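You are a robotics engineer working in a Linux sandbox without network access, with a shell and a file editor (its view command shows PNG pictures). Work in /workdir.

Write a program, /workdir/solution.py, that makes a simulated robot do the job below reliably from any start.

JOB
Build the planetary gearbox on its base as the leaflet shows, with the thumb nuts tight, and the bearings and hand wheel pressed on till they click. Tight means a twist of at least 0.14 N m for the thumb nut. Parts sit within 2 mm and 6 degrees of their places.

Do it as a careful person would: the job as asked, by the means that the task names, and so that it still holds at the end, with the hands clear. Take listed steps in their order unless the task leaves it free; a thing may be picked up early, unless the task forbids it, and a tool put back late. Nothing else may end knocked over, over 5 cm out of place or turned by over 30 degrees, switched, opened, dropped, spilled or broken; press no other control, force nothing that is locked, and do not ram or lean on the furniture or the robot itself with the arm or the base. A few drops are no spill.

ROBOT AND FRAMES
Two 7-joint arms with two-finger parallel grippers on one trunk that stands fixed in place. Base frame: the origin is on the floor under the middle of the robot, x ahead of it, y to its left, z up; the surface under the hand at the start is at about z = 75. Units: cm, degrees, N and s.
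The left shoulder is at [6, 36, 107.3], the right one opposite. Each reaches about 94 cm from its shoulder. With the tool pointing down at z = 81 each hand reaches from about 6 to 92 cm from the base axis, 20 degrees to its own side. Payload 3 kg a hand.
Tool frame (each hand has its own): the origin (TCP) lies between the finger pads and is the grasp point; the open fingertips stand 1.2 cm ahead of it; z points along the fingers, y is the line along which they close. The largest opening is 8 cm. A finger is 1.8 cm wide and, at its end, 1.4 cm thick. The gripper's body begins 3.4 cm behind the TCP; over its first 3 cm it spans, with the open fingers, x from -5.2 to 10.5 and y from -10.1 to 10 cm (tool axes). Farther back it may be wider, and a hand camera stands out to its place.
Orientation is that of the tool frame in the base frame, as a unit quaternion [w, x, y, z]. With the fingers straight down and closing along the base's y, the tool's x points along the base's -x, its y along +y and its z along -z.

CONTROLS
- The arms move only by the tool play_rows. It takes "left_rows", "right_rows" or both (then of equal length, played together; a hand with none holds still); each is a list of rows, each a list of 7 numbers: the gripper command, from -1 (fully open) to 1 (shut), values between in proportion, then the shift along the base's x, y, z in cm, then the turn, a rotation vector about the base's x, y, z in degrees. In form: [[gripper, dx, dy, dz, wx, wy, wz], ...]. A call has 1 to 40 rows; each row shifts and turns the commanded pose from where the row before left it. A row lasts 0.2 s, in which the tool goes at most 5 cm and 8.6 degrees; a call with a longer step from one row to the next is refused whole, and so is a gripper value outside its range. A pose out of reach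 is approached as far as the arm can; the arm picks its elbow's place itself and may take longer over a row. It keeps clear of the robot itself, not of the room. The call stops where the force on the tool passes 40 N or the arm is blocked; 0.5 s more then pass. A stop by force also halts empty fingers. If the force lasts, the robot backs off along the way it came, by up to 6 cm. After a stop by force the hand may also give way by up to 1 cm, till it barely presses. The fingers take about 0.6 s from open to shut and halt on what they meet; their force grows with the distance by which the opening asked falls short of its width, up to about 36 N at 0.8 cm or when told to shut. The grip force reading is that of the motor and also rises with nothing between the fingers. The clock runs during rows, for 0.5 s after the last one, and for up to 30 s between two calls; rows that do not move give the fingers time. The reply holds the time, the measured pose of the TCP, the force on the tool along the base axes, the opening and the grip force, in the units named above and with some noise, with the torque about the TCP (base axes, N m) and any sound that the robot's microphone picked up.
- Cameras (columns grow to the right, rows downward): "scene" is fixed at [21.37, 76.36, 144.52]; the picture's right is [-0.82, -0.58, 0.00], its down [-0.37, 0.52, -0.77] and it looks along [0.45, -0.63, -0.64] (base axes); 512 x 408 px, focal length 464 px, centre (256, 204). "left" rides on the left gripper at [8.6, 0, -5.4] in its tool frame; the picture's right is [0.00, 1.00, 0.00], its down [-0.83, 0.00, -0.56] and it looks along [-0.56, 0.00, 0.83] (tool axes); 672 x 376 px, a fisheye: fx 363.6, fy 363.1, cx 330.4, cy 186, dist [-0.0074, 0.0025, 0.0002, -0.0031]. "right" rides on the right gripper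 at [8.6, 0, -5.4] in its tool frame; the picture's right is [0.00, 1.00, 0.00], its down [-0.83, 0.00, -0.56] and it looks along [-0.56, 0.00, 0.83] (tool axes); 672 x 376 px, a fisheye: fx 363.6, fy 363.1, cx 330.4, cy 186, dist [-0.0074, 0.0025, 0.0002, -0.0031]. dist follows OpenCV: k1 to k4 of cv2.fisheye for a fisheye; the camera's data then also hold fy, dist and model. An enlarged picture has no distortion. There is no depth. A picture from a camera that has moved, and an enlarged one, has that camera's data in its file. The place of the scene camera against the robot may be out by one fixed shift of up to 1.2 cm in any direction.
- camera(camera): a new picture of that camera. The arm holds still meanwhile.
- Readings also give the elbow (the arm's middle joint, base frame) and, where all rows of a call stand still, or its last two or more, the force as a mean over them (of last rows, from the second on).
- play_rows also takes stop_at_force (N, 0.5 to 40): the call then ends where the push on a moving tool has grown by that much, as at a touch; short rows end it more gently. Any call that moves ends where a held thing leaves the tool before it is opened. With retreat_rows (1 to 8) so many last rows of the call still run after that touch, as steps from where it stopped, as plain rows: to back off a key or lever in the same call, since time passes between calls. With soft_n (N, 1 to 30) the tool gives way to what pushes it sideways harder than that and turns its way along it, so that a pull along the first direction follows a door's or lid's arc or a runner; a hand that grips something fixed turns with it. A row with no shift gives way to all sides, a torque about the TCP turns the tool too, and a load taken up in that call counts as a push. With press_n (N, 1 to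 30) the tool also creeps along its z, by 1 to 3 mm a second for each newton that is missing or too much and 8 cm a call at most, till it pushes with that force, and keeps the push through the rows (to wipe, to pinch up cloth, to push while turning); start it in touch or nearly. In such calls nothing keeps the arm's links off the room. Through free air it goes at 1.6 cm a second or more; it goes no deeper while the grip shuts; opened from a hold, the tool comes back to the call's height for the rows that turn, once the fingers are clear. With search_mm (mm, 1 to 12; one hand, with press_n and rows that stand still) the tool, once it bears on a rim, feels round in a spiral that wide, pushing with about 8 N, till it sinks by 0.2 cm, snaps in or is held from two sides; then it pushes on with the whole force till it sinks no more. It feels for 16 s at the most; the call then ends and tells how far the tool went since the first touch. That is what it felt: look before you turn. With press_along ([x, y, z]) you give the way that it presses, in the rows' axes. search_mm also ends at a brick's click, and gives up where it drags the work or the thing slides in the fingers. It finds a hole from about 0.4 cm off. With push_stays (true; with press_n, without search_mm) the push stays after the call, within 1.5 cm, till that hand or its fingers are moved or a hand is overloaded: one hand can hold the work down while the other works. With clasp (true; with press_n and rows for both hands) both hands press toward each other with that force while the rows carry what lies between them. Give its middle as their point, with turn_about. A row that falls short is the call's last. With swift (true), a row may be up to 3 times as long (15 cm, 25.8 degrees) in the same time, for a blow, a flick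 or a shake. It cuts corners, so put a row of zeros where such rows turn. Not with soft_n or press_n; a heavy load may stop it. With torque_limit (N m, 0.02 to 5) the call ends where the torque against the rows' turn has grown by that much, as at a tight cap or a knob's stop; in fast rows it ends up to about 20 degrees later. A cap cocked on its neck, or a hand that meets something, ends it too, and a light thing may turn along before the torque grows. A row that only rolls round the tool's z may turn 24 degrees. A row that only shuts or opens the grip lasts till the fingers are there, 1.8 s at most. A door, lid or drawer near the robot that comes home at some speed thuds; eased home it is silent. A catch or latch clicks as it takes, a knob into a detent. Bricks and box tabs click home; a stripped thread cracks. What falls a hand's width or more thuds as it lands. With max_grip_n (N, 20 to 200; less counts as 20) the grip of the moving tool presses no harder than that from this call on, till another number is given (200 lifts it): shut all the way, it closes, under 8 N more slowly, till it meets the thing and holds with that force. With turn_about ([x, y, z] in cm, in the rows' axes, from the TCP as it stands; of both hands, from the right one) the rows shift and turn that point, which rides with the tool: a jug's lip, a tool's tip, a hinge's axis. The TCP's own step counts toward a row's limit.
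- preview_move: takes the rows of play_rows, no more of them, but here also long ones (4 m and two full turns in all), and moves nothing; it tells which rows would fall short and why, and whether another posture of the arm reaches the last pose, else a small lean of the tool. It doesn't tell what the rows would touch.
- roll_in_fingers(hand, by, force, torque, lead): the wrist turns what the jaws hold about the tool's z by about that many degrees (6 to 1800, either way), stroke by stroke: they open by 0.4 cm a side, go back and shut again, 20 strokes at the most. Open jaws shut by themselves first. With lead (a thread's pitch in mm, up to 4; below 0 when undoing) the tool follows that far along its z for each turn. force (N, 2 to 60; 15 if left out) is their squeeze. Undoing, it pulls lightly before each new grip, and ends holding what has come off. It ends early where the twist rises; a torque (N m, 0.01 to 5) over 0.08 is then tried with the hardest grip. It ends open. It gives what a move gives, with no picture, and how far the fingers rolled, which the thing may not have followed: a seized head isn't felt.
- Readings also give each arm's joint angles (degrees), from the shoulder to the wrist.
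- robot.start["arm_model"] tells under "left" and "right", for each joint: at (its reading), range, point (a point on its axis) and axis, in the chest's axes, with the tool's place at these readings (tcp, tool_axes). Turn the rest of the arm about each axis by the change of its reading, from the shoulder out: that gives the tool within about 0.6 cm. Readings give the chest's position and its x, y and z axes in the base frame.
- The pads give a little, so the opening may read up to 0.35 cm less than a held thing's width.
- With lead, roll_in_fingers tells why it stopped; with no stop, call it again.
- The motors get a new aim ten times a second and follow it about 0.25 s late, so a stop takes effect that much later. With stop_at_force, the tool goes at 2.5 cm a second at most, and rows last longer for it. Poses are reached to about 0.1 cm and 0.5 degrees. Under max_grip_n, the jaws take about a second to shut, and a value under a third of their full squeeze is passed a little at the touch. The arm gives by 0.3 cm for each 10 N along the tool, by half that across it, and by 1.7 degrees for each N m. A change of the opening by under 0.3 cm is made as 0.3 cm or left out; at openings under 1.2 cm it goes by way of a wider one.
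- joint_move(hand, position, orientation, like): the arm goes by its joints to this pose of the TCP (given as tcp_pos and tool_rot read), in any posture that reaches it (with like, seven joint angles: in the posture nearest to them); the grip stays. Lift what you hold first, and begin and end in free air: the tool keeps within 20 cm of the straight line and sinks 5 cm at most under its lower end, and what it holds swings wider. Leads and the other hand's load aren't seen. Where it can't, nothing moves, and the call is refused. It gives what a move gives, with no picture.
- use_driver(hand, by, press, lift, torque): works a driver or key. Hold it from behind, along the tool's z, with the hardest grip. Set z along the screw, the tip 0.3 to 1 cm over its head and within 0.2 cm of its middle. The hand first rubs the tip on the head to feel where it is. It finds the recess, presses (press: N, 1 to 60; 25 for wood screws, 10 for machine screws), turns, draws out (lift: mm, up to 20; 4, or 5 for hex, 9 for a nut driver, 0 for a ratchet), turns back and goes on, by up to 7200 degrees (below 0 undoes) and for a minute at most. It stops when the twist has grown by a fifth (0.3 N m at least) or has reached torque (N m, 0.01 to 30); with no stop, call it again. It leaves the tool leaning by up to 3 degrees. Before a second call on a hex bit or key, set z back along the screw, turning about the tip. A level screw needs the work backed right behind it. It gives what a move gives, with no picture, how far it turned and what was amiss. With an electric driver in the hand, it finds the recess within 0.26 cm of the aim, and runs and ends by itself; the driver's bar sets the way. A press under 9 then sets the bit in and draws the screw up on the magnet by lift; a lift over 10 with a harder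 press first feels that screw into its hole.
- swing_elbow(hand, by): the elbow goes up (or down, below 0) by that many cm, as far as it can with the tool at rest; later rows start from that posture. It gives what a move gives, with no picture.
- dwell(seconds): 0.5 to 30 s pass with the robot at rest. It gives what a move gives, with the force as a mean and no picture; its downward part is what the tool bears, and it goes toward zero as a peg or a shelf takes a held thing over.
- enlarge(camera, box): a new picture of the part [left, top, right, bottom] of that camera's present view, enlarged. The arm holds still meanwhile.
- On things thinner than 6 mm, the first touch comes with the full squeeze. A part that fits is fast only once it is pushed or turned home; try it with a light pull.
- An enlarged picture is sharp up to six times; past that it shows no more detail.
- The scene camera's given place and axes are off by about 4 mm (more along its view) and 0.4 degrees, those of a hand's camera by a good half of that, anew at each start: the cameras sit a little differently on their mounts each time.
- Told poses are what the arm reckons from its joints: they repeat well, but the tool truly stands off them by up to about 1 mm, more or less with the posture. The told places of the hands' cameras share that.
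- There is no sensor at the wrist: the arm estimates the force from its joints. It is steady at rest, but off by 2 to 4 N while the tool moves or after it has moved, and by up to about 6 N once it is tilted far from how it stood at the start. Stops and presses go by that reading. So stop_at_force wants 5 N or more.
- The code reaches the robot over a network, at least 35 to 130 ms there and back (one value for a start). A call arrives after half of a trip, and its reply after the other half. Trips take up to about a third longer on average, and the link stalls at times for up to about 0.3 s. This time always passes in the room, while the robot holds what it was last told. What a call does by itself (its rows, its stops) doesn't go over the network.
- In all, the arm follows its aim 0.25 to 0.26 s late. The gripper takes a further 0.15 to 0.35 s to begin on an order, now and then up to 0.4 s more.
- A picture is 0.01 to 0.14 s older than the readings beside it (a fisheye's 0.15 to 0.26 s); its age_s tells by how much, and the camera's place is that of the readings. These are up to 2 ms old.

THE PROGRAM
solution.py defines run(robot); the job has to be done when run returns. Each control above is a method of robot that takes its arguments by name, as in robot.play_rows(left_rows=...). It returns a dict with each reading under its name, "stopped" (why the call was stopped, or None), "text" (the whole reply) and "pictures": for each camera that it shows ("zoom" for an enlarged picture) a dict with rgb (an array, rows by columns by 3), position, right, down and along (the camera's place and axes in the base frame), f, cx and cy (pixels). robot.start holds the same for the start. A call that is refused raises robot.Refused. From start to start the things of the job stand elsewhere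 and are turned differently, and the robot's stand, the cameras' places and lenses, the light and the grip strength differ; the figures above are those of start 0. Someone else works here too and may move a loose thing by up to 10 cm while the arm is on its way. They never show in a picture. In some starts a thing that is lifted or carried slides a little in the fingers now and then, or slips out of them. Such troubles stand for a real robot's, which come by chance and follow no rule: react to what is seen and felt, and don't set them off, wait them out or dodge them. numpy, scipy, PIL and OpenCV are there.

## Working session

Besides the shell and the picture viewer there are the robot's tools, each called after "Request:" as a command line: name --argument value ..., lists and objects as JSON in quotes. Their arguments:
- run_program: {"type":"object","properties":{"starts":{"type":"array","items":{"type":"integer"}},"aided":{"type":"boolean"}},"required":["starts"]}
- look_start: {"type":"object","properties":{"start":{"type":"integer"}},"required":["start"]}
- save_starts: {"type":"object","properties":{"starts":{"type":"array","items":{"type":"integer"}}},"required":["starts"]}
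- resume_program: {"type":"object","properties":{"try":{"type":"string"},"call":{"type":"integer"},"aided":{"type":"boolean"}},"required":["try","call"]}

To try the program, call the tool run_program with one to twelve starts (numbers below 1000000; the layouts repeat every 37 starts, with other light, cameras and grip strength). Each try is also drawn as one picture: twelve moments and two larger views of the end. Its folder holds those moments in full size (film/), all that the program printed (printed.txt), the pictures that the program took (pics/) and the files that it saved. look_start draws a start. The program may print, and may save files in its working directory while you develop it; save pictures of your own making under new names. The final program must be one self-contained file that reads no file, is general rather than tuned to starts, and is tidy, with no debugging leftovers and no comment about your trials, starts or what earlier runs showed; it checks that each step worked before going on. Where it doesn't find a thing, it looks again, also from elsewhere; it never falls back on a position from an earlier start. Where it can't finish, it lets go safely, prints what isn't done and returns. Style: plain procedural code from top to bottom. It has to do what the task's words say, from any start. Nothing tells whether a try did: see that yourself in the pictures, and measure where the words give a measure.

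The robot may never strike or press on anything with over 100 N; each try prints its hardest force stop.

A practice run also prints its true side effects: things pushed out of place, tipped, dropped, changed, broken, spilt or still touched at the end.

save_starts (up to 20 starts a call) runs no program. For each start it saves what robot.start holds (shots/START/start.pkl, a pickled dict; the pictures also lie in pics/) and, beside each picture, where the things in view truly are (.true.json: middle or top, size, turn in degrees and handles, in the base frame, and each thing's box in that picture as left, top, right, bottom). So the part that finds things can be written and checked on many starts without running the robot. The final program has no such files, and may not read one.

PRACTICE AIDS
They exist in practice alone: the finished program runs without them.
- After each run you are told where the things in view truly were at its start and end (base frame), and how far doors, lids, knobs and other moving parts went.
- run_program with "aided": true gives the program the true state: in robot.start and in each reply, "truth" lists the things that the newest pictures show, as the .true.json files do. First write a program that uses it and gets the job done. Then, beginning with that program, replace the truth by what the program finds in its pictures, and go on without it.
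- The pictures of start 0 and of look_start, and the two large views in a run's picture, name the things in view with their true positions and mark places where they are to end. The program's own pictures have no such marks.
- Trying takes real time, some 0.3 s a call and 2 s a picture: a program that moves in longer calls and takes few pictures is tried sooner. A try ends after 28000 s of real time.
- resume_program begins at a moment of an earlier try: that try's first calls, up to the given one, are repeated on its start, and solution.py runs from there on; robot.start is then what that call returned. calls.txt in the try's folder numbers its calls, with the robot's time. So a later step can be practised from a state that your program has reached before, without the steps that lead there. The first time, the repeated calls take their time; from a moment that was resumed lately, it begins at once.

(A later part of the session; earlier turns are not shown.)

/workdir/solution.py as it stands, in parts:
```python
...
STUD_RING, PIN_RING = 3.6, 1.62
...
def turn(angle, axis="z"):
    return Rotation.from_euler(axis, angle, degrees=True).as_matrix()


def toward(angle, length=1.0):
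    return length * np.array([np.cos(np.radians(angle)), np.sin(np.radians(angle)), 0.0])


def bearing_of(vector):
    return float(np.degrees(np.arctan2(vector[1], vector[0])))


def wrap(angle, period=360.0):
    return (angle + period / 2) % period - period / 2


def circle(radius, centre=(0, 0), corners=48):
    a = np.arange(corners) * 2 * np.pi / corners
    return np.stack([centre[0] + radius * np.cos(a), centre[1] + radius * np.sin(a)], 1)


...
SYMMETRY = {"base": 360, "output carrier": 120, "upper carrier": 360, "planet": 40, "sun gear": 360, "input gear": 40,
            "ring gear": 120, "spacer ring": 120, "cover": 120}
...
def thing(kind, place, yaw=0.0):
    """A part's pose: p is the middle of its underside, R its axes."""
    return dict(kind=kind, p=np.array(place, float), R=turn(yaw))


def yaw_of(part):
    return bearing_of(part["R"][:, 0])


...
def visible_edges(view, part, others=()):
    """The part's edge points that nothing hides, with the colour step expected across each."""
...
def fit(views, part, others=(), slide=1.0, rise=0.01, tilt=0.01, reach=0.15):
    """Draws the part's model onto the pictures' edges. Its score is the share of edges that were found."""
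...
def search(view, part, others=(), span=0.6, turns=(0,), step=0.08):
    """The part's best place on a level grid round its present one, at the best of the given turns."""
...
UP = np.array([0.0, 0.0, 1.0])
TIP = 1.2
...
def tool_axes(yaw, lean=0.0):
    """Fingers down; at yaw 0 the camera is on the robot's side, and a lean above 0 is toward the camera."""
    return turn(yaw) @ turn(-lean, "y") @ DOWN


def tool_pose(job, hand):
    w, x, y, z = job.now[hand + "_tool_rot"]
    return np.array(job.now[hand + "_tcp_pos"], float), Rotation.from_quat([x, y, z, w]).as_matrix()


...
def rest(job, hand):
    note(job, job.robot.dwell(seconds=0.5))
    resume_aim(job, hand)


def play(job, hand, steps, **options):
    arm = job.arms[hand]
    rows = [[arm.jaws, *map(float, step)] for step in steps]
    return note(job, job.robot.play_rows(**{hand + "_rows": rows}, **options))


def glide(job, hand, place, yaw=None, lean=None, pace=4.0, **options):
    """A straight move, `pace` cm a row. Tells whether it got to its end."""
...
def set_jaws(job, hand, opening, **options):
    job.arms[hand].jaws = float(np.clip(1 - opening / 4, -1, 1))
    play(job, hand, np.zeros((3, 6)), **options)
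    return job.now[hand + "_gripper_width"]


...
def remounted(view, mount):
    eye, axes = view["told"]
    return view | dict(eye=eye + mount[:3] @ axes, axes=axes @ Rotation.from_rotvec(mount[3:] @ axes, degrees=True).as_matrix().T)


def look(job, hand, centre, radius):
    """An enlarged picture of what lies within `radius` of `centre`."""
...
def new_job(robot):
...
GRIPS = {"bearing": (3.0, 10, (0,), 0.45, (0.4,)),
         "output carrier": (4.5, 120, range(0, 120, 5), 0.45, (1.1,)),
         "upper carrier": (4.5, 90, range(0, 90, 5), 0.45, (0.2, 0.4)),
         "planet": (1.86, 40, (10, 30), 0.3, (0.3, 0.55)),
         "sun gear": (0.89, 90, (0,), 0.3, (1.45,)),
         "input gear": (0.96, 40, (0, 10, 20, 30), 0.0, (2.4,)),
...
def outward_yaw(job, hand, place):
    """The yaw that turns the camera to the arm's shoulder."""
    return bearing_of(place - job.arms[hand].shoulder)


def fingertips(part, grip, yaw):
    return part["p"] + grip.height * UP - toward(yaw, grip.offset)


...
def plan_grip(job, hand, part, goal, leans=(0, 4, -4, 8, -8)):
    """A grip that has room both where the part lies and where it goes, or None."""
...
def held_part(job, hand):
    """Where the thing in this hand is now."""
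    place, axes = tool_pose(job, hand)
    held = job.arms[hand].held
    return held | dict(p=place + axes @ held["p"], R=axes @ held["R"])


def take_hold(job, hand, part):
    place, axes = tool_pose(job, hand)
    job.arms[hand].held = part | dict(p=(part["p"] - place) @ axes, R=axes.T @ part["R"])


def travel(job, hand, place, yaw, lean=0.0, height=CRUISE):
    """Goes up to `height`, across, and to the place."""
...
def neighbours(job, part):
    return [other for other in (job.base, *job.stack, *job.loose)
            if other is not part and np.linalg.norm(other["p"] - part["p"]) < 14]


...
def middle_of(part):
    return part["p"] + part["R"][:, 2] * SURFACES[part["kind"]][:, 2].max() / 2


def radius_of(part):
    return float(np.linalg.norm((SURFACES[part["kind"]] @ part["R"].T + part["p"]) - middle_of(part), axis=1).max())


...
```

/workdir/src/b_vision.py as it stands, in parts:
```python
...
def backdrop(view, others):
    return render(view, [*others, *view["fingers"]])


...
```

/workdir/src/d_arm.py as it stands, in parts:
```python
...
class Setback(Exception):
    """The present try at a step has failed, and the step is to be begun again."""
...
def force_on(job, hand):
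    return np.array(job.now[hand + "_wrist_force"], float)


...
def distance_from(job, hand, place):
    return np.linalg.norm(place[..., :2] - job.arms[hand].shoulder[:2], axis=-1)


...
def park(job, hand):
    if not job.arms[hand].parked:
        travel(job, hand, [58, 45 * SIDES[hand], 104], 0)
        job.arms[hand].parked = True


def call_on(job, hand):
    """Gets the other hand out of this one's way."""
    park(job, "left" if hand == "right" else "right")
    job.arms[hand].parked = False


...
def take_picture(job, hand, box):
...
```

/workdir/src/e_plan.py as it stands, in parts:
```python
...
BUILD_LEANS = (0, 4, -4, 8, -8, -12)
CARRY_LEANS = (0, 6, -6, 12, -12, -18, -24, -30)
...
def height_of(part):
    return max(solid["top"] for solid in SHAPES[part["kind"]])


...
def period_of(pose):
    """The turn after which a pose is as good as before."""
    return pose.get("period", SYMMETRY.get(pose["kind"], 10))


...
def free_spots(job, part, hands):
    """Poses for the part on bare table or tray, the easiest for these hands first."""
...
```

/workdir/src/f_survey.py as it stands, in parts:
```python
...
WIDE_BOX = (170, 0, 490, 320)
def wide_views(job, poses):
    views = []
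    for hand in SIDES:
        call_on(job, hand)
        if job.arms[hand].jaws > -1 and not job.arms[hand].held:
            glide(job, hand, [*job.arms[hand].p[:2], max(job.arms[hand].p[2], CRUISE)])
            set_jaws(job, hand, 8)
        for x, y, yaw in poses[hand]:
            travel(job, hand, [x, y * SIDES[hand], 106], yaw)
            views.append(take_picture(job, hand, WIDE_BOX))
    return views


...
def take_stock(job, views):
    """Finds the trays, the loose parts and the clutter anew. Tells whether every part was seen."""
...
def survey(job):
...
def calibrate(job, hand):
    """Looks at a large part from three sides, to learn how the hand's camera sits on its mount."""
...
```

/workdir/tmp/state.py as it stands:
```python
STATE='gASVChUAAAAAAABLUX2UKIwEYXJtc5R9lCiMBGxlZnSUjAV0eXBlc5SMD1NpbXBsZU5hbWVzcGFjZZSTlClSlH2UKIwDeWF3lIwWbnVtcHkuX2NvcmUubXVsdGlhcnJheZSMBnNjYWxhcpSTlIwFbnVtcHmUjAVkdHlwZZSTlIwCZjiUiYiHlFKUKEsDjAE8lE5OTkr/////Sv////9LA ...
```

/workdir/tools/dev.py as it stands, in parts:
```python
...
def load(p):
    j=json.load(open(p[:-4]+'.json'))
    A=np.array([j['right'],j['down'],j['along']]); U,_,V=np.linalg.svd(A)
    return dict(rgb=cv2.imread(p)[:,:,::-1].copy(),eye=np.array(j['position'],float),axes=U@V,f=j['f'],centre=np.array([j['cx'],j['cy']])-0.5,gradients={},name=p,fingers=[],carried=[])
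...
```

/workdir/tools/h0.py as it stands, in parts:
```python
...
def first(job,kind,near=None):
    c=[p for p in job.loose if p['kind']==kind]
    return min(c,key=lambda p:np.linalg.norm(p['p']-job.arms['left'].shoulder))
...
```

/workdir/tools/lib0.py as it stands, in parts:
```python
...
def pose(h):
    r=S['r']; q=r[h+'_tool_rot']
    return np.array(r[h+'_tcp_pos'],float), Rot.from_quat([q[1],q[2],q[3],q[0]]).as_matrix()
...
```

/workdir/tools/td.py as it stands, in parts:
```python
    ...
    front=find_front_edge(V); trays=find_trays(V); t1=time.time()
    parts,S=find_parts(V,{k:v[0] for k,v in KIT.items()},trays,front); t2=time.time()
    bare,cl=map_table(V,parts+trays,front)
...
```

```bash
cd /workdir && python3 - <<'E'
s=open('src/f_survey.py').read()
s=s.replace('''            views.append(take_picture(job, hand, WIDE_BOX))
''','''            view = take_picture(job, hand, WIDE_BOX)
            views.append(view | dict(carried=view["carried"] + job.stack))
''')
open('src/f_survey.py','w').write(s)
E
cat > src/g_handle.py <<'E'


def locate(view, part, others, span, **freedom):
    """The part as this close picture shows it, within `span` of where it is thought to be."""
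    turns = (-10, -5, 0, 5, 10) if part["kind"] in SYMMETRY else (0,)
    return fit([view], search(view, part, others, span, turns), others, **freedom)


def measure_part(job, hand, part, span):
    """Measures a lying part from where the hand is, and tells how far off it was."""
    view = look(job, hand, middle_of(part), radius_of(part) + span)
    seen = locate(view, part, neighbours(job, part), span, rise=0.03)
    if seen["score"] < 0.4:
        job.stale = True
        raise Setback(f"the {part['kind']} is not where it was")
    shift = np.linalg.norm(seen["p"] - part["p"])
    part.update(seen)
    return shift


def measure_held(job, hand, view=None):
    """Measures how the held thing sits in the fingers."""
    held = held_part(job, hand)
    view = view or look(job, hand, middle_of(held), radius_of(held) + 0.3)
    seen = fit([view], held, neighbours(job, held), rise=0.15, tilt=1.5, reach=0.25)
    take_hold(job, hand, seen)
    return seen


def tool_place(part, grip, yaw):
    return fingertips(part, grip, yaw) - TIP * tool_axes(yaw, grip.lean)[:, 2]


def pick_up(job, hand, part, goal, grip):
    """Takes the part with about the given grip. Gives the grip as it came to be."""
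    arm, width = job.arms[hand], GRIPS[part["kind"]][0]
    call_on(job, hand)
    travel(job, hand, [*part["p"][:2], 86.5], grip.take_yaw, grip.lean, 86.5)
    measure_part(job, hand, part, 0.9)
    grip = find_grip(job, hand, part, goal, sorted({grip.lean, 0.7 * grip.lean, np.clip(1.2 * grip.lean, -32, 12)}))
    if not grip:
        raise Setback(f"there is no room to grip the {part['kind']}")
    set_jaws(job, hand, width + 0.9)
    place = tool_place(part, grip, grip.take_yaw)
    travel(job, hand, place + (height_of(part) - grip.height + 0.8) * UP, grip.take_yaw, grip.lean, arm.p[2])
    before = yaw_of(part)
    measure_part(job, hand, part, 0.3)
    yaw = grip.take_yaw + wrap(yaw_of(part) - before)
    place = tool_place(part, grip, yaw)
    glide(job, hand, [*place[:2], arm.p[2] - 0.3], yaw, grip.lean, pace=0.3)
    if not glide(job, hand, place, pace=0.3, stop_at_force=9) and arm.p[2] > place[2] + 0.25:
        raise Setback(f"the fingers met something beside the {part['kind']}")
    if abs(set_jaws(job, hand, 0) - width + 0.15) > 0.4:
        set_jaws(job, hand, width + 0.9)
        raise Setback(f"the fingers did not close on the {part['kind']}")
    off_middle = (tool_pose(job, hand)[0] - part["p"]) @ arm.R[:, 1]
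    take_hold(job, hand, part | dict(p=part["p"] + off_middle * arm.R[:, 1]))
    job.loose = [other for other in job.loose if other is not part]
    if part["kind"] == "output carrier":
        job.stands.append(thing("stand", part["p"]))
    glide(job, hand, place + 3 * UP, pace=1.0)
    rest(job, hand)
    measure_held(job, hand)
    return grip


def find_grip(job, hand, part, goal, leans):
    """The best grip; where the part lies cramped, one that may brush past a rim or a lead."""
    return plan_grip(job, hand, part, goal, leans) or plan_grip(job, hand, part, goal, leans, -0.25)


def hold_pose(job, hand, goal, grip):
    """The place and yaw of the tool that bring the held thing to the goal."""
    held, yaw = job.arms[hand].held, grip.put_yaw
    if held["kind"] in SYMMETRY:
        yaw += wrap(yaw_of(goal) - bearing_of(tool_axes(yaw, grip.lean) @ held["R"][:, 0]), period_of(goal))
    return goal["p"] - tool_axes(yaw, grip.lean) @ held["p"], yaw


def carry_to(job, hand, goal, grip, above=0.0, **options):
    place, yaw = hold_pose(job, hand, goal, grip)
    return glide(job, hand, place + above * UP, yaw, grip.lean, **options)


def miss(job, hand, goal):
    return held_part(job, hand)["p"] - goal["p"]


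def let_go(job, hand):
    """Opens the fingers a little and draws them up. Gives the thing where it was left."""
    arm = job.arms[hand]
    part, arm.held = held_part(job, hand), None
    set_jaws(job, hand, max(GRIPS[part["kind"]][0] + 0.45, 1.3))
    glide(job, hand, arm.p + 1.2 * UP, pace=0.4)
    glide(job, hand, [*arm.p[:2], max(86.0, arm.p[2] + 1)], pace=2.0)
    return part


def safe_height(job, hand):
    """A height of the tool at which it and what it holds pass over the gearbox."""
    top = max(part["p"][2] + height_of(part) for part in (job.base, *job.stack))
    return top + 0.7 + max(TIP + 0.5, tool_pose(job, hand)[0][2] - held_part(job, hand)["p"][2])


def set_down(job, hand, spot, grip):
    place, yaw = hold_pose(job, hand, spot, grip)
    travel(job, hand, place + 2 * UP, yaw, grip.lean, safe_height(job, hand))
    measure_held(job, hand)
    carry_to(job, hand, spot, grip, 0.6, pace=0.5, stop_at_force=9)
    carry_to(job, hand, spot, grip, 0.0, pace=0.12, stop_at_force=7)
    part = let_go(job, hand)
    job.loose.append(thing(part["kind"], [*part["p"][:2], spot["p"][2]], yaw_of(part)))


def hands_for(job, place, farthest):
    """The hands that have the place within that distance of their shoulder, the nearer first."""
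    return sorted((hand for hand in SIDES if distance_from(job, hand, place) < farthest), key=lambda h: distance_from(job, h, place))


def bring_near(job, part, goal, builder):
    """Moves the part to a spot from which the builder can take it to its goal."""
    for hand in hands_for(job, part["p"], 94):
        for spot in free_spots(job, part, (builder, hand)):
            grip = find_grip(job, hand, part, spot, CARRY_LEANS)
            if grip:
                there = thing(part["kind"], spot["p"], grip.put_yaw - grip.turn)
                job.loose, lying = [other for other in job.loose if other is not part], job.loose
                onward, job.loose = plan_grip(job, builder, there, goal, BUILD_LEANS), lying
                if onward:
                    return set_down(job, hand, spot, pick_up(job, hand, part, spot, grip))
    job.stale = True
    raise Setback(f"no hand can get at the {part['kind']}")


def fetch(job, goal):
    """Gets a part for the goal into a hand that can put it there. Gives that hand and its grip."""
    builders = hands_for(job, goal["p"], 83)
    for _ in range(3):
        parts = sorted((part for part in job.loose if part["kind"] == goal["kind"]), key=lambda p: distance_from(job, builders[0], p["p"]))
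        if not parts:
            break
        for hand in builders:
            for part in parts:
                grip = distance_from(job, hand, part["p"]) < 86 and plan_grip(job, hand, part, goal, BUILD_LEANS)
                if grip:
                    return hand, pick_up(job, hand, part, goal, grip)
        bring_near(job, parts[0], goal, builders[0])
    job.stale = True
    raise Setback(f"no {goal['kind']} is to be had")
E
cat > src/h_build.py <<'E'


# The leaflet's steps. Per step: the part, the height of its underside on the base when it is let go,
# the height at which it first meets what guides it, and the twist (degrees) that helps it in.
STEPS = [("bearing", 1.62, 1.9, 0), ("output carrier", 1.46, 2.3, 3),
         *[("planet", 3.36, 4.45, 3)] * 3, ("ring gear", 3.32, 8.9, 0.5), ("sun gear", 3.36, 4.57, 6),
         ("upper carrier", 4.62, 5.65, 6), ("spacer ring", 4.52, 8.9, 0.5),
         *[("planet", 5.64, 6.72, 3)] * 3, ("ring gear", 5.62, 8.9, 0.5), ("input gear", 5.64, 6.85, 6),
         ("cover", 6.82, 9.75, 0.5), ("bearing", 7.58, 9.75, 0),
         *[("thumb nut", 8.7, 8.9, 0)] * 3, ("hand wheel", 8.6, 9.75, 0)]
TURNING = ("output carrier", "upper carrier", "planet", "sun gear", "input gear")


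def last_of(job, *kinds):
    return [part for part in job.stack if part["kind"] in kinds][-1]


def goal_of(job):
    """The pose for the next part, from how the base and the gears on it stand."""
    kind, height = STEPS[len(job.stack)][:2]
    first_stud, middle = yaw_of(job.base), job.base["p"] + height * UP
    count = sum(part["kind"] == kind for part in job.stack)
    if kind == "output carrier":
        return thing(kind, middle, first_stud + 5)
    if kind == "upper carrier":
        return thing(kind, middle, yaw_of(last_of(job, "sun gear"))) | dict(period=90)
    if kind == "planet":
        # A planet rolls in the ring: it turns back by twice the carrier's angle.
        carrier = last_of(job, "output carrier", "upper carrier")
        place = carrier["p"] + toward(yaw_of(carrier) + 120 * count, PIN_RING)
        return thing(kind, [*place[:2], middle[2]], first_stud - 2 * (yaw_of(carrier) - first_stud))
    if kind in ("sun gear", "input gear"):
        planets = [part for part in job.stack if part["kind"] == "planet"][-3:]
        phases = [2 * bearing_of(planet["p"] - middle) - yaw_of(planet) for planet in planets]
        return thing(kind, middle, np.degrees(np.angle(np.exp(9j * np.radians(phases)).sum())) / 9) | dict(period=40)
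    if kind == "thumb nut":
        return thing(kind, middle + toward(first_stud + 120 * count, STUD_RING)) | dict(centred=True)
    return thing(kind, middle, first_stud)


def shift_base(job, base):
    """The base, and with it all that is built on it, has been seen in a new pose."""
    change = base["R"] @ job.base["R"].T
    for part in job.stack:
        part.update(p=base["p"] + change @ (part["p"] - job.base["p"]), R=change @ part["R"])
    job.base.update(base)


def look_at_stack(job, hand):
    """Measures the base, and the parts on top that are free to turn."""
    top = job.stack[-1]["p"][2] + 1 if job.stack else job.base["p"][2] + 2
    view = look(job, hand, np.array([*job.base["p"][:2], top]), 5.2)
    base = fit([view], job.base, job.stack + view["carried"], rise=0.1, reach=0.3)
    if base["score"] < 0.3:
        raise Setback("the base is not where it was")
    shift_base(job, base)
    for part in job.stack[-5:]:
        if part["kind"] in TURNING:
            seen = fit([view], part, neighbours(job, part) + view["carried"], slide=0.1, rise=0.02)
            if seen["score"] > 0.35:
                part.update(seen)
    return view


def viewing_yaw(job, yaw):
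    """The nearest yaw at which no stud stands between the camera and the gears."""
    from_gap = wrap(yaw - yaw_of(job.base), 120)
    return yaw - from_gap + np.clip(from_gap, -25, 25)


def draw_base_in(job):
    """Pulls the base by a stud to where a hand reaches straight down on all of it."""
    hand = hands_for(job, job.base["p"], 200)[0]
    arm = job.arms[hand]
    pull = min(distance_from(job, hand, job.base["p"]) - 75.5, 4.5)
    if pull < 1:
        return
    call_on(job, hand)
    outward = outward_yaw(job, hand, job.base["p"])
    travel(job, hand, job.base["p"] + 13 * UP, viewing_yaw(job, outward))
    look_at_stack(job, hand)
    way = -toward(outward / 2)
    angle = bearing_of(way) + wrap(yaw_of(job.base) - bearing_of(way), 120)
    stud = job.base["p"] + toward(angle, STUD_RING)
    set_jaws(job, hand, 2.5)
    travel(job, hand, stud + 11 * UP, wrap(angle - 180))
    if not glide(job, hand, stud + 6.8 * UP, pace=0.5, stop_at_force=9) or set_jaws(job, hand, 0) < 0.2:
        raise Setback("the fingers did not close on a stud")
    start = arm.p
    glide(job, hand, start + pull * way, pace=0.5, stop_at_force=20)
    shift_base(job, job.base | dict(p=job.base["p"] + (arm.p - start) * [1, 1, 0]))
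    set_jaws(job, hand, 2.5)
    travel(job, hand, job.base["p"] + 13 * UP, viewing_yaw(job, outward))
    view = look(job, hand, job.base["p"] + 3.5 * UP, 7.5)
    shift_base(job, fit([view], search(view, job.base, (), 1.6, np.arange(-24, 25, 4), 0.12), rise=0.1))


def approach(job, hand, goal, grip, above):
    """Brings the held thing to rest right over its goal."""
    for _ in range(3):
        carry_to(job, hand, goal, grip, above + 0.15, pace=1.2)
        carry_to(job, hand, goal, grip, above, pace=0.08)
        rest(job, hand)
        if np.linalg.norm(miss(job, hand, goal)[:2]) < 0.03:
            break


def wiggle(job, hand, radius, twist):
    """A small circle of the tool, with a twist to and fro."""
    phase = np.linspace(0, 4 * np.pi, 25)
    swell = np.minimum(1, np.minimum(phase, phase[::-1]) / 1.5)[:, None]
    path = swell * np.column_stack([radius * np.cos(phase), radius * np.sin(phase), np.zeros((25, 3)), twist * np.sin(1.5 * phase)])
    play(job, hand, np.diff(path, axis=0))


def insert(job, hand, goal, grip, twist):
    """Lowers the held thing to its goal and works it in where it sticks. Tells whether it got there."""
    for radius in (0.08, 0.14, 0.2, None):
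        carry_to(job, hand, goal, grip, 0, pace=0.08 if miss(job, hand, goal)[2] < 2 else 0.16, stop_at_force=14)
        short = miss(job, hand, goal)[2]
        if short < 0.15 or radius is None:
            return short < 0.15
        carry_to(job, hand, goal, grip, max(short - 0.4, 0), pace=0.15)
        wiggle(job, hand, radius, twist)


def line_up(job, hand, grip):
    """Carries the held part to just over what guides it. Gives its goal as last measured."""
    _, height, entry, _ = STEPS[len(job.stack)]
    place, yaw = hold_pose(job, hand, goal_of(job), grip)
    level = safe_height(job, hand)
    travel(job, hand, [*place[:2], level], viewing_yaw(job, yaw), grip.lean, level)
    look_at_stack(job, hand)
    carry_to(job, hand, goal_of(job), grip, level - place[2])
    carry_to(job, hand, goal_of(job), grip, entry - height + 0.6, pace=1.2)
    rest(job, hand)
    look_at_stack(job, hand)
    measure_held(job, hand)
    goal = goal_of(job)
    approach(job, hand, goal, grip, entry - height + 0.2)
    return goal


def check_seat(job, hand, part):
    """Measures how the newest part sits."""
    arm = job.arms[hand]
    travel(job, hand, arm.p, viewing_yaw(job, arm.yaw), arm.lean, arm.p[2])
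    view = look_at_stack(job, hand)
    part.update(fit([view], part, neighbours(job, part), slide=0.03, rise=0.3, tilt=1, reach=0.25))


def press_home(job, hand, part, opening, offset):
    """Pushes the part straight down with the fingertips till it clicks. Tells whether it did."""
    arm, clicks = job.arms[hand], job.clicks
    outward = outward_yaw(job, hand, part["p"])
    yaw = outward + wrap(yaw_of(job.base) + 180 - outward, 120)
    place = np.array([*job.base["p"][:2], part["p"][2] + height_of(part) + TIP]) - toward(yaw, offset)
    set_jaws(job, hand, opening)
    travel(job, hand, place + 0.5 * UP, yaw, 0, max(arm.p[2], 86))
    start, side = force_on(job, hand), np.zeros(2)
    for depth in (0.7, 0.4, *[0.2] * 12):
        reply = play(job, hand, [[*side / 2, -depth / 2, 0, 0, 0]] * 2 + [[0] * 6] * 2)
        if reply["stopped"] or job.clicks > clicks:
            break
        side = (force_on(job, hand) - start)[:2] * 0.015
    rest(job, hand)
    glide(job, hand, [*arm.p[:2], max(86.0, place[2] + 2)], pace=1.5)
    return job.clicks > clicks


def screw_on(job, hand, goal, grip):
    raise SystemExit("nut")


def build_step(job):
    kind, _, _, twist = STEPS[len(job.stack)]
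    hand, grip = fetch(job, goal_of(job))
    goal = line_up(job, hand, grip)
    if kind == "thumb nut":
        return screw_on(job, hand, goal, grip)
    if not insert(job, hand, goal, grip, twist):
        raise SystemExit("not in")
    part = let_go(job, hand)
    job.stack.append(part)
    check_seat(job, hand, part)
    if kind in ("bearing", "hand wheel"):
        opening, offset = (0, 0.65) if len(job.stack) == 1 else (1.25 * (kind == "bearing"), 0)
        if not press_home(job, hand, part, opening, offset):
            raise SystemExit("no click")
        check_seat(job, hand, part)


def prepare(job):
    views = survey(job)
    for hand in SIDES:
        calibrate(job, hand)
    take_stock(job, [remounted(view, job.arms[view["hand"]].mount) for view in views])
    draw_base_in(job)


def build(job):
    setbacks = 0
    while len(job.stack) < len(STEPS) and setbacks < 6:
        try:
            if job.stale:
                survey(job)
            build_step(job)
        except Setback as reason:
            print("Setback:", reason)
            setbacks += 1
            if any(arm.held for arm in job.arms.values()):
                raise SystemExit("held")


def run(robot):
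    job = new_job(robot)
    prepare(job)
    build(job)
    for hand in SIDES:
        park(job, hand)
E
cat > tools/dbg.py <<'E'


import pickle,base64,time as _time,sys as _sys
_count=[0]; _J=[None]
def show(view,parts,others=(),label=''):
    im=(255*(view['rgb'][:,:,::-1]/255)**0.75).astype(np.uint8).copy()
    for k,part in enumerate(parts):
        e=visible_edges(view,part,backdrop(view,[*others,*parts[:k],*parts[k+1:]]))
        for p,t in zip(e['pixel'],e['tag']):
            cv2.circle(im,tuple((p*8).round().astype(int)),8,[(0,0,255),(255,0,255),(255,255,0),(0,255,0)][t[2]],-1,cv2.LINE_AA,3)
    cv2.putText(im,label,(4,660),0,0.6,(0,255,255),2)
    name=f'dbg_{_J[0].robot.n:04d}'; cv2.imwrite(name+'.jpg',im,[1,85]); return name
def pp(part):
    return f"{part['kind']} {part['p'].round(2)} yaw {yaw_of(part):.1f} tilt {np.degrees(part['R'][:2,2]).round(1)} s {part.get('score',0):.2f}"
def st(job,tag,h):
    r=job.now; a=job.arms[h]; p,R=tool_pose(job,h)
    print(f"    [{job.robot.n}] {tag}: p {p} err {(p-a.p).round(2)} F {r[h+'_wrist_force']} M {r[h+'_moment']} w {r[h+'_gripper_width']} t {r['time_s']}")
def rel(job,part):
    q=(part['p']-job.base['p'])@job.base['R']
    return f"{part['kind']} r {np.hypot(*q[:2]):.3f} a {bearing_of(q):.1f} h {q[2]:.3f} yaw {wrap(yaw_of(part)-yaw_of(job.base),SYMMETRY.get(part['kind'],1)):.1f} tilt {np.degrees(np.linalg.norm(part['R'][:2,2])):.1f} s {part.get('score',0):.2f}"
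class Counter:
    def __init__(s,robot,n=0): s._r=robot; s.n=n; s.start=robot.start; s.Refused=robot.Refused
    def __getattr__(s,name):
        f=getattr(s._r,name)
        def g(**k):
            s.n+=1
            r=f(**k)
            extra=[l for l in r.get('text','').split('\n') if l and not l.startswith(('left_','right_','chest','time_s','left joints','right joints','stopped in','stops so far'))]
            if name!='enlarge' and (extra or r.get('stopped')): print(f'    [{s.n}] >>',str(r.get('stopped'))[:200],'|',' / '.join(extra)[:400])
            return r
        return g
def checkpoint(job,name):
    d={k:v for k,v in vars(job).items() if k not in('robot','now')}
    import zlib
    open(f'cp_{name}.txt','w').write(base64.b64encode(zlib.compress(pickle.dumps((job.robot.n,d)))).decode())
    print('=== checkpoint',name,'call',job.robot.n,'t',job.now['time_s'],'real %.0f'%(_time.time()-_t0))
def restore(robot,text):
    import zlib
    n,d=pickle.loads(zlib.decompress(base64.b64decode(text)))
    job=SimpleNamespace(robot=Counter(robot,n),now=dict(robot.start),**d); _J[0]=job
    return job
_t0=_time.time()
def after(name):
    def deco(post):
        if name not in globals(): return
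        f=globals()[name]
        def g(*a,**k):
            r=f(*a,**k); post(r,*a,**k); return r
        globals()[name]=g
    return deco
def before(name):
    def deco(pre):
        if name not in globals(): return
        f=globals()[name]
        def g(*a,**k):
            pre(*a,**k); return f(*a,**k)
        globals()[name]=g
    return deco
_last={}
@after('new_job')
def _(job,robot): job.robot=Counter(robot); _J[0]=job
@after('take_picture')
def _(view,*a): _last['view']=view
@after('take_stock')
def _(r,job,views):
    print('stock',r,'front',job.front,[pp(t) for t in job.trays],pp(job.base) if job.base else None)
    print('   ','; '.join(f"{p['kind'][:3]} {p['p'][0]:.1f},{p['p'][1]:.1f},{p['p'][2]:.1f} {p['score']:.2f}" for p in job.loose))
@after('calibrate')
def _(r,job,hand): print('mount',hand,job.arms[hand].mount.round(3))
@after('locate')
def _(r,view,part,others,span,**k): print('  located',pp(r),(r['p']-part['p']).round(2),show(view,[r],others))
@before('measure_held')
def _(job,hand,*a,**k): _last['held']=held_part(job,hand)
@after('measure_held')
def _(r,job,hand,*a,**k):
    h=_last['held']; R=tool_pose(job,hand)[1]; r=held_part(job,hand)
    print('  held',pp(r),'moved',((r['p']-h['p'])@R).round(2),Rotation.from_matrix(R.T@r['R']@h['R'].T@R).as_rotvec(degrees=True).round(1),'w',job.now[hand+'_gripper_width'],show(_last['view'],[r]))
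@before('pick_up')
def _(job,hand,part,goal,grip): print('pick',hand,pp(part),'->',goal['p'].round(1),{k:np.round(v,2).tolist() for k,v in vars(grip).items()})
@after('pick_up')
def _(grip,*a): print('  grip',{k:np.round(v,2).tolist() for k,v in vars(grip).items()})
@before('look_at_stack')
def _(job,hand,*a,**k): _last['base']=dict(job.base)
@after('look_at_stack')
def _(view,job,hand,*a,**k):
    print('  base',pp(job.base),(job.base['p']-_last['base']['p']).round(2),show(view,[job.base,*job.stack[-5:],*view['carried']],job.stack[:-5]))
    t=[p for p in job.stack[-5:] if p['kind'] in TURNING]
    if t: print('     ',' | '.join(rel(job,p)[:3]+rel(job,p)[len(p['kind']):].replace(' tilt',' t') for p in t))
@after('approach')
def _(r,job,hand,goal,*a): print('  approach',miss(job,hand,goal).round(3),'F',force_on(job,hand))
@after('wiggle')
def _(r,job,hand,*a): st(job,'wiggled',hand)
@after('insert')
def _(r,job,hand,goal,*a): print('  inserted',r,miss(job,hand,goal).round(3),'F',force_on(job,hand))
@after('check_seat')
def _(r,job,hand,part,*a): print('  SEAT',rel(job,part),r)
@after('set_down')
def _(r,job,*a): print('  set down',pp(job.loose[-1]))
@before('build_step')
def _(job): checkpoint(job,'%02d'%len(job.stack)); print('STEP',len(job.stack),STEPS[len(job.stack)][0])
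@before('screw_on')
def _(job,hand,goal,grip): job.dbg=(hand,goal,grip); checkpoint(job,'nut%02d'%len(job.stack))
@after('play')
def _(r,job,hand,*a,**k):
    if r['stopped'] or _sys._getframe(2).f_code.co_name in('press_home',): st(job,'play',hand)
E
cat > tools/mk.sh <<'E'
#!/bin/bash
cd /workdir; cat src/[a-z]_*.py tools/dbg.py "$@" > solution.py; python3 -m py_compile solution.py
E
cat > tools/rs.sh <<'E'
#!/bin/bash
# rs.sh CHECKPOINT_FILE EXTRA.py : build a resuming program
cd /workdir; echo "STATE='$(cat $1)'" > tmp/state.py; shift; tools/mk.sh tmp/state.py "$@"
E
cat > tools/go.py <<'E'
def run(robot):
    job=restore(robot,STATE)
    build(job)
    for hand in SIDES: park(job,hand)
E
tools/mk.sh
cat > tools/tp.py <<'E'
import sys,pickle,time,glob
for f in sorted(glob.glob('/workdir/src/[a-z]_*.py')): exec(open(f).read())
def pick_up(job,hand,part,goal,grip):
    job.loose=[o for o in job.loose if o is not part]
    print('   ',hand,part['kind'],part['p'].round(1),'->',goal['p'].round(1),{k:np.round(v,2).tolist() for k,v in vars(grip).items()})
    if part['kind']=='output carrier': job.stands.append(thing('stand',part['p']))
    return grip
def set_down(job,hand,spot,grip): job.loose.append(thing(spot['kind'],spot['p'],grip.put_yaw-grip.turn))
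for n in map(int,sys.argv[1:]):
    front,trays,parts,bare,cl=pickle.load(open(f'/workdir/tmp/det{n}.pkl','rb'))
    job=SimpleNamespace(arms={h:SimpleNamespace(shoulder=np.array([6,36*s,107.3])) for h,s in SIDES.items()},stack=[],stands=[],trays=trays,bare=bare,clutter=cl,front=front,
        base=[p for p in parts if p['kind']=='base'][0],loose=[p for p in parts if p['kind']!='base'])
    h=hands_for(job,job.base['p'],200)[0]; pull=min(distance_from(job,h,job.base['p'])-75.5,4.5)
    if pull>=1: job.base['p']-=pull*toward(outward_yaw(job,h,job.base['p'])/2)
    print('start',n,job.base['p'].round(1))
    for i in range(len(STEPS)):
        t=time.time(); goal=goal_of(job)
        try:
            hand,grip=fetch(job,goal); job.stack.append(thing(goal['kind'],goal['p'],grip.put_yaw-grip.turn))
        except Setback as e: print('FAIL',i,e); job.stack.append(goal)
        if time.time()-t>5: print('   slow %.1f'%(time.time()-t))
E
sed -i 's/parts,S=find_parts(V,{k:v\[0\] for k,v in KIT.items()},trays,front)/S=parts=find_parts(V,{k:v[0] for k,v in KIT.items()},trays,front)/; s/round(t\[.score.\],2)) for t in trays/0) for t in trays/; /false/d' tools/td.py
(python3 tools/td.py 6 9 0 10 13 15 > tmp/o1 2>&1 & python3 tools/td.py 14 16 4 17 18 19 > tmp/o2 2>&1; wait); cat tmp/o1 tmp/o2 | cut -c1-200
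```

```text
6 front 66.75 trays [([82.2, -21.2], 0.0, 0), ([82.2, 30.0], -1.0, 0)] t 5.3 46.7 21
   lowest {'cov': 0.96, 'han': 0.94, 'rin': 0.65, 'upp': 0.84, 'pla': 0.67, 'thu': 0.38, 'bea': 0.69, 'out': 0.77, 'bas': 0.75, 'inp': 0.66, 'sun': 0.55, 'spa': 0.45}
   OFF planet [ 79.6 -24.3  75.4] [0.6 0.4 0. ]
9 front 53.0 trays [([67.2, -26.0], 0.0, 0), ([67.8, 26.2], -6.0, 0)] t 6.2 56.4 21
   lowest {'bea': 0.78, 'cov': 0.91, 'rin': 0.83, 'thu': 0.47, 'han': 0.85, 'pla': 0.79, 'upp': 0.8, 'out': 0.75, 'bas': 0.71, 'sun': 0.7, 'inp': 0.69, 'spa': 0.49}
0 front 57.75 trays [([71.8, -11.5], 0.0, 0), ([71.8, 43.0], -6.0, 0)] t 5.4 54.6 21
   lowest {'cov': 0.93, 'han': 0.92, 'rin': 0.76, 'bea': 0.78, 'pla': 0.7, 'upp': 0.81, 'out': 0.78, 'thu': 0.55, 'bas': 0.68, 'inp': 0.67, 'sun': 0.61, 'spa': 0.5}
10 front 67.0 trays [([82.0, -16.5], 0.0, 0), ([83.0, 36.8], -4.0, 0)] t 5.7 43.1 21
   lowest {'cov': 0.92, 'upp': 0.87, 'han': 0.87, 'pla': 0.64, 'bea': 0.3, 'rin': 0.72, 'thu': 0.23, 'bas': 0.7, 'out': 0.68, 'inp': 0.65, 'sun': 0.55, 'spa': 0.36}
13 front 62.0 trays [([76.8, -16.5], 0.0, 0), ([74.2, 36.8], 0.0, 0)] t 5.2 42.0 21
   lowest {'bea': 0.78, 'cov': 0.92, 'rin': 0.72, 'han': 0.83, 'thu': 0.68, 'pla': 0.73, 'upp': 0.75, 'out': 0.74, 'inp': 0.67, 'sun': 0.66, 'bas': 0.65, 'spa': 0.44}
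15 front 57.5 trays [([72.5, -6.0], 1.0, 0), ([71.0, 46.2], 0.0, 0)] t 5.3 46.0 21
   lowest {'bea': 0.82, 'cov': 0.93, 'han': 0.92, 'rin': 0.67, 'pla': 0.74, 'upp': 0.81, 'out': 0.8, 'thu': 0.74, 'inp': 0.76, 'bas': 0.72, 'sun': 0.72, 'spa': 0.49}
14 front 57.75 trays [([72.5, 41.8], 3.0, 0), ([72.0, -11.5], 0.0, 0)] t 5.5 53.4 21
   lowest {'bea': 0.74, 'cov': 0.91, 'rin': 0.76, 'pla': 0.77, 'han': 0.83, 'thu': 0.65, 'bas': 0.78, 'out': 0.77, 'upp': 0.77, 'inp': 0.71, 'sun': 0.66, 'spa': 0.49}
16 front 67.0 trays [([82.0, -16.2], 0.0, 0), ([79.8, 39.5], 1.0, 0)] t 5.9 46.3 21
   lowest {'cov': 0.91, 'han': 0.86, 'bea': 0.77, 'upp': 0.8, 'rin': 0.63, 'pla': 0.6, 'out': 0.66, 'bas': 0.66, 'thu': 0.26, 'sun': 0.53, 'inp': 0.46, 'spa': 0.36}
4 front 62.25 trays [([77.2, -26.5], 0.0, 0), ([77.2, 25.0], -5.0, 0)] t 6.0 50.5 21
   lowest {'cov': 0.93, 'bea': 0.81, 'han': 0.87, 'rin': 0.79, 'pla': 0.64, 'upp': 0.8, 'bas': 0.75, 'out': 0.74, 'thu': 0.62, 'sun': 0.69, 'inp': 0.53, 'spa': 0.44}
17 front 52.75 trays [([67.0, -21.5], 0.0, 0), ([67.5, 33.0], 0.0, 0)] t 5.3 49.9 21
   lowest {'cov': 0.95, 'thu': 0.73, 'han': 0.88, 'pla': 0.78, 'bea': 0.87, 'rin': 0.77, 'bas': 0.85, 'upp': 0.83, 'out': 0.83, 'inp': 0.72, 'sun': 0.69, 'spa': 0.51}
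18 front 61.75 trays [([76.8, -16.5], 0.0, 0), ([76.5, 37.0], -8.0, 0)] t 5.5 43.6 21
   lowest {'cov': 0.93, 'han': 0.89, 'rin': 0.72, 'upp': 0.86, 'bea': 0.77, 'pla': 0.73, 'out': 0.77, 'bas': 0.74, 'inp': 0.64, 'sun': 0.59, 'spa': 0.46, 'thu': 0.25}
19 front 62.25 trays [([77.0, -11.8], 0.0, 0), ([77.2, 40.0], 0.0, 0)] t 4.9 43.7 21
   lowest {'cov': 0.93, 'rin': 0.76, 'han': 0.89, 'bea': 0.82, 'upp': 0.82, 'pla': 0.68, 'out': 0.75, 'bas': 0.72, 'thu': 0.42, 'inp': 0.68, 'sun': 0.6, 'spa': 0.45}
```

```bash
cd /workdir && (python3 tools/tp.py 4 16 6 0 13 15 > tmp/o1 2>&1 & python3 tools/tp.py 10 9 14 17 18 19 > tmp/o2 2>&1; wait); sed -n 1,34p tmp/o1 | sed "s/'//g; s/take_yaw/ty/; s/put_yaw/py/; s/offset/o/; s/height/h/; s/, cost: [0-9.]*//" | cut -c1-170; grep -hE "start|FAIL|slow|Error" tmp/o1 tmp/o2
```

```text
start 4 [74.5 -2.9 75. ]
    right bearing [ 71.4 -35.8  75.4] -> [74.5 -2.9 76.6] {turn: 0, o: 0.26, h: 0.46, lean: 4, ty: -40.0, py: 57.55, rooms: [0.57, 0.11]}
    left output carrier [80.6 14.2 75.4] -> [74.5 -2.9 76.5] {turn: 55, o: 0.41, h: 1.16, lean: 4, ty: -71.05, py: -62.45, rooms: [1.26, 0.28]}
    right planet [ 71.3 -13.1  75.4] -> [73.8 -4.4 78.4] {turn: 30, o: -0.26, h: 0.36, lean: -4, ty: 60.15, py: 57.55, rooms: [0.46, 0.29]}
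    right planet [ 77.2 -17.5  75.4] -> [76.1 -2.9 78.4] {turn: 10, o: -0.08, h: 0.41, lean: 8, ty: 4.46, py: -2.45, rooms: [1.25, 0.26]}
    right planet [70.  12.3 75.4] -> [73.6 -1.6 78.4] {turn: 10, o: -0.08, h: 0.41, lean: 8, ty: 68.31, py: 117.55, rooms: [0.63, 0.27]}
    right ring gear [ 79.1 -25.   75.4] -> [74.5 -2.9 78.3] {turn: 60, o: 0.56, h: 0.36, lean: 4, ty: -13.14, py: 57.55, rooms: [0.85, 0.41]}
    left sun gear [71.4 25.7 75.4] -> [74.5 -2.9 78.4] {turn: 0, o: 0.0, h: 1.45, lean: 0, ty: -15.43, py: -62.45, rooms: [0.28, 0.24]}
    right upper carrier [ 82.3 -15.3  75.4] -> [74.5 -2.9 79.6] {turn: 120, o: 0.15, h: 0.4, lean: 0, ty: 35.55, py: 57.55, rooms: [1.09, 0.45]}
    left spacer ring [81.4 35.3 75.4] -> [74.5 -2.9 79.5] {turn: 0, o: -0.3, h: 0.25, lean: 0, ty: -5.87, py: -2.45, rooms: [0.48, 0.25]}
    right planet [ 89.  -34.9  75. ] -> [75.3 -4.4 80.6] {turn: 10, o: 0.12, h: 0.72, lean: -12, ty: 189.84, py: -32.45, rooms: [0.17, 0.09]}
    left planet [70.5 16.8 75.4] -> [75.4 -1.6 80.6] {turn: 30, o: 0.15, h: 0.3, lean: 0, ty: -8.83, py: -92.45, rooms: [0.67, 0.3]}
FAIL 11 no hand can get at the planet
   slow 18.9
    left ring gear [80.3 24.9 75.4] -> [74.5 -2.9 80.6] {turn: 0, o: -0.3, h: 0.3, lean: 0, ty: -6.06, py: -2.45, rooms: [0.48, 0.28]}
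    right input gear [ 75.  -46.8  75. ] -> [74.5 -2.9 80.6] {turn: 0, o: -0.0, h: 2.4, lean: 0, ty: -27.14, py: 37.55, rooms: [1.3, 0.87]}
    right cover [ 80.5 -37.1  75.4] -> [74.5 -2.9 81.8] {turn: 0, o: -0.3, h: 0.2, lean: 0, ty: -0.07, py: -2.45, rooms: [0.46, 0.2]}
    left bearing [71.8 30.1 75.4] -> [74.5 -2.9 82.6] {turn: 0, o: -0.0, h: 0.4, lean: 0, ty: -40.0, py: -32.45, rooms: [0.65, 0.14]}
    right thumb nut [ 82.6 -46.6  75. ] -> [78.1 -3.1 83.7] {turn: 0, o: 0.0, h: 0.5, lean: 0, ty: -50.0, py: 20.0, rooms: [0.65, 0.77]}
    left thumb nut [72.4 34.8 75.4] -> [72.8  0.2 83.7] {turn: 0, o: 0.0, h: 0.5, lean: 0, ty: 30.0, py: -30.0, rooms: [0.66, 0.72]}
    left thumb nut [72.8 39.2 75.4] -> [72.6 -6.  83.7] {turn: 0, o: 0.0, h: 0.5, lean: 0, ty: 60.0, py: 0.0, rooms: [0.45, 0.55]}
    right hand wheel [ 71.3 -40.1  75.4] -> [74.5 -2.9 83.6] {turn: 0, o: -0.3, h: 0.8, lean: 0, ty: 60.0, py: -2.45, rooms: [0.51, 0.14]}
start 16 [77.4 11.2 75. ]
    left bearing [73.9 43.4 75.4] -> [77.4 11.2 76.6] {turn: 0, o: 0.26, h: 0.46, lean: 4, ty: 40.0, py: 20.22, rooms: [0.63, 0.11]}
    left output carrier [84.  28.6 75.4] -> [77.4 11.2 76.5] {turn: 55, o: 0.41, h: 1.16, lean: 4, ty: -63.7, py: 20.22, rooms: [1.4, 0.28]}
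    left planet [74.2 34.5 75.4] -> [78.7 10.3 78.4] {turn: 10, o: 0.26, h: 0.36, lean: 4, ty: 2.17, py: -39.78, rooms: [0.52, 0.29]}
    left planet [74.3 30.  75.4] -> [77.5 12.8 78.4] {turn: 30, o: -0.11, h: 0.36, lean: -4, ty: -1.26, py: -99.78, rooms: [0.79, 0.19]}
    left planet [74.3 25.5 75.4] -> [75.9 10.5 78.4] {turn: 30, o: 0.08, h: 0.41, lean: -8, ty: -64.7, py: 20.22, rooms: [0.49, 0.19]}
    left ring gear [83.  39.2 75.4] -> [77.4 11.2 78.3] {turn: 60, o: 0.56, h: 0.36, lean: 4, ty: 61.12, py: 20.22, rooms: [0.79, 0.41]}
    left sun gear [74.  38.9 75.4] -> [77.4 11.2 78.4] {turn: 90, o: -0.26, h: 1.51, lean: -4, ty: -1.2, py: -49.78, rooms: [0.3, 0.22]}
    right upper carrier [86.1 -5.8 75.4] -> [75.2 -6.5 75.4] {turn: 170, o: -0.21, h: 0.74, lean: -24, ty: 169.7, py: -50.0, rooms: [1.14, 0.24]}
    left upper carrier [75.2 -6.5 75.4] -> [77.4 11.2 79.6] {turn: 230, o: 0.37, h: 0.51, lean: 8, ty: 10.0, py: -89.78, rooms: [0.24, 0.43]}
    left spacer ring [82.8 49.6 75.4] -> [77.4 11.2 79.5] {turn: 0, o: -0.3, h: 0.25, lean: 0, ty: 1.17, py: -39.78, rooms: [0.46, 0.25]}
    left planet [76.3 -2.8 75.4] -> [78.6 12.3 80.6] {turn: 30, o: -0.04, h: 0.36, lean: 4, ty: -59.21, py: -49.78, rooms: [0.56, 0.25]}
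start 4 [74.5 -2.9 75. ]
FAIL 11 no hand can get at the planet
   slow 18.9
start 16 [77.4 11.2 75. ]
start 6 [76.2  5.8 75. ]
FAIL 7 no hand can get at the upper carrier
   slow 42.5
FAIL 11 no hand can get at the planet
   slow 16.7
FAIL 15 no hand can get at the bearing
FAIL 18 no hand can get at the thumb nut
   slow 5.5
start 0 [78.4 14.5 75. ]
start 13 [76.5 10.8 75. ]
start 15 [77.2 21.1 75. ]
start 10 [77.5 11.5 75. ]
FAIL 7 no hand can get at the upper carrier
   slow 25.2
start 9 [72.9  1.  75. ]
start 14 [75.1 15.3 75. ]
start 17 [74.7  5.1 75. ]
start 18 [77.1 10.5 75. ]
start 19 [76.8 13.8 75. ]
```

```bash
cd /workdir && cat > tools/tp2.py <<'E'
import sys,pickle,time,glob
for f in sorted(glob.glob('/workdir/src/[a-z]_*.py')): exec(open(f).read())
for c in range(-60,60,10):
    job=SimpleNamespace(arms={h:SimpleNamespace(shoulder=np.array([6,36*s,107.3])) for h,s in SIDES.items()},stack=[],stands=[],trays=[],clutter=np.zeros((0,3)),base=thing('base',[80,30,75],20),loose=[])
    for i in range(9): job.stack.append(goal_of(job))
    job.stack[7]['R']=turn(20+c)
    out=[]
    for i in range(3):
        g=goal_of(job); part=thing('planet',[70,50,75.4]); gr=plan_grip(job,'left',part,g,BUILD_LEANS)
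        out.append(None if not gr else (round(gr.rooms[1],2),round(gr.put_yaw),gr.lean,round(gr.height,2))); job.stack.append(g)
    print(c,out)
E
python3 tools/tp2.py; grep -A40 "start 6" tmp/o1 | sed "s/'//g; s/take_yaw/ty/; s/put_yaw/py/; s/offset/o/; s/height/h/; s/, cost: [0-9.]*//" | cut -c1-170 | sed -n 9,34p
```

```text
-60 [(0.3, -10, 0, 0.3), (0.3, -70, 0, 0.3), None]
-50 [(0.3, -10, 0, 0.3), (0.3, -70, 0, 0.3), (0.13, 50, 0, 0.3)]
-40 [(0.3, -10, 0, 0.3), (0.3, -50, 0, 0.3), (0.3, 50, 0, 0.3)]
-30 [(0.3, 10, 0, 0.3), (0.55, -50, 0, 0.55), (0.3, 50, 0, 0.3)]
-20 [(0.3, -10, 0, 0.3), (0.3, -30, 0, 0.3), (0.3, 50, 0, 0.3)]
-10 [(0.3, 10, 0, 0.3), (0.3, -30, 0, 0.3), (0.55, 70, 0, 0.55)]
0 [(0.3, -10, 0, 0.3), (0.3, -10, 0, 0.3), (0.3, 70, 0, 0.3)]
10 [(0.3, 10, 0, 0.3), (0.3, -10, 0, 0.3), (0.55, -90, 0, 0.55)]
20 [(0.3, 10, 0, 0.3), (0.3, -10, 0, 0.3), (0.3, -70, 0, 0.3)]
30 [(0.3, 30, 0, 0.3), (0.3, -10, 0, 0.3), (0.3, -70, 0, 0.3)]
40 [(0.3, 30, 0, 0.3), (0.3, -10, 0, 0.3), (0.3, -70, 0, 0.3)]
50 [(0.3, 50, 0, 0.3), (0.13, -10, 0, 0.3), (0.12, -70, 0, 0.3)]
    left sun gear [76.5 30.2 75.4] -> [76.2  5.8 78.4] {turn: 0, o: 0.0, h: 1.45, lean: 0, ty: -10.54, py: 30.62, rooms: [0.28, 0.24]}
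FAIL 7 no hand can get at the upper carrier
   slow 42.5
    left spacer ring [85.8 40.5 75.4] -> [76.2  5.8 79.5] {turn: 0, o: -0.34, h: 0.31, lean: 4, ty: -0.71, py: -29.38, rooms: [0.44, 0.24]}
    left planet [76.4 -7.7 75.4] -> [77.6  6.6 80.6] {turn: 30, o: 0.42, h: 0.72, lean: -12, ty: -219.62, py: -119.38, rooms: [0.33, 0.08]}
    right planet [ 79.1 -19.4  75.4] -> [74.7  6.6 80.6] {turn: 30, o: 0.11, h: 0.36, lean: 4, ty: -2.72, py: 0.62, rooms: [0.71, 0.21]}
FAIL 11 no hand can get at the planet
   slow 16.7
    right ring gear [ 85.4 -21.3  75.4] -> [76.2  5.8 80.6] {turn: 60, o: 0.22, h: 0.41, lean: 8, ty: 59.72, py: 30.62, rooms: [0.5, 0.25]}
    right input gear [ 82.2 -39.8  75. ] -> [76.2  5.8 80.6] {turn: 0, o: -0.08, h: 2.51, lean: 8, ty: 8.68, py: 50.62, rooms: [1.32, 1.02]}
    right cover [ 85.6 -31.7  75.4] -> [76.2  5.8 81.8] {turn: 60, o: 0.41, h: 0.26, lean: 4, ty: 59.77, py: 30.62, rooms: [0.46, 0.22]}
FAIL 15 no hand can get at the bearing
    left thumb nut [76.8 39.1 75.4] -> [76.1  9.4 83.7] {turn: 0, o: 0.0, h: 0.5, lean: 0, ty: 0.0, py: -30.0, rooms: [0.5, 0.45]}
    left thumb nut [76.7 43.6 75.4] -> [73.1  4.  83.7] {turn: 0, o: 0.0, h: 0.5, lean: 0, ty: 60.0, py: -20.0, rooms: [0.51, 0.72]}
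FAIL 18 no hand can get at the thumb nut
   slow 5.5
    right hand wheel [ 76.5 -34.7  75.4] -> [76.2  5.8 83.6] {turn: 0, o: 0.22, h: 0.91, lean: 8, ty: -60.0, py: 30.62, rooms: [0.5, 0.13]}
start 0 [78.4 14.5 75. ]
    left bearing [66.7 48.2 75.4] -> [78.4 14.5 76.6] {turn: 0, o: 0.26, h: 0.46, lean: 4, ty: 30.0, py: 9.97, rooms: [0.52, 0.11]}
    left output carrier [74.8 32.1 75.4] -> [78.4 14.5 76.5] {turn: 55, o: 0.41, h: 1.16, lean: 4, ty: 48.47, py: 9.97, rooms: [1.48, 0.28]}
    left planet [64.7 30.3 75.4] -> [79.6 13.3 78.4] {turn: 10, o: 0.26, h: 0.36, lean: 4, ty: -51.97, py: -50.03, rooms: [0.5, 0.29]}
    left planet [65.2 34.8 75.4] -> [78.8 16.  78.4] {turn: 10, o: -0.08, h: 0.41, lean: 8, ty: 9.97, py: 69.97, rooms: [0.61, 0.26]}
    left planet [65.7 39.3 75.4] -> [76.8 14.1 78.4] {turn: 30, o: -0.11, h: 0.36, lean: -4, ty: -27.44, py: 9.97, rooms: [0.42, 0.2]}
    left ring gear [75.2 42.6 75.4] -> [78.4 14.5 78.3] {turn: 60, o: 0.56, h: 0.36, lean: 4, ty: 53.28, py: 9.97, rooms: [0.85, 0.41]}
    left sun gear [66.2 43.7 75.4] -> [78.4 14.5 78.4] {turn: 90, o: 0.26, h: 1.51, lean: 4, ty: -7.01, py: 19.97, rooms: [0.3, 0.22]}
    left upper carrier [74.3 -2.4 75.4] -> [78.4 14.5 79.6] {turn: 170, o: 0.15, h: 0.4, lean: 0, ty: -27.52, py: 9.97, rooms: [0.9, 0.45]}
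```

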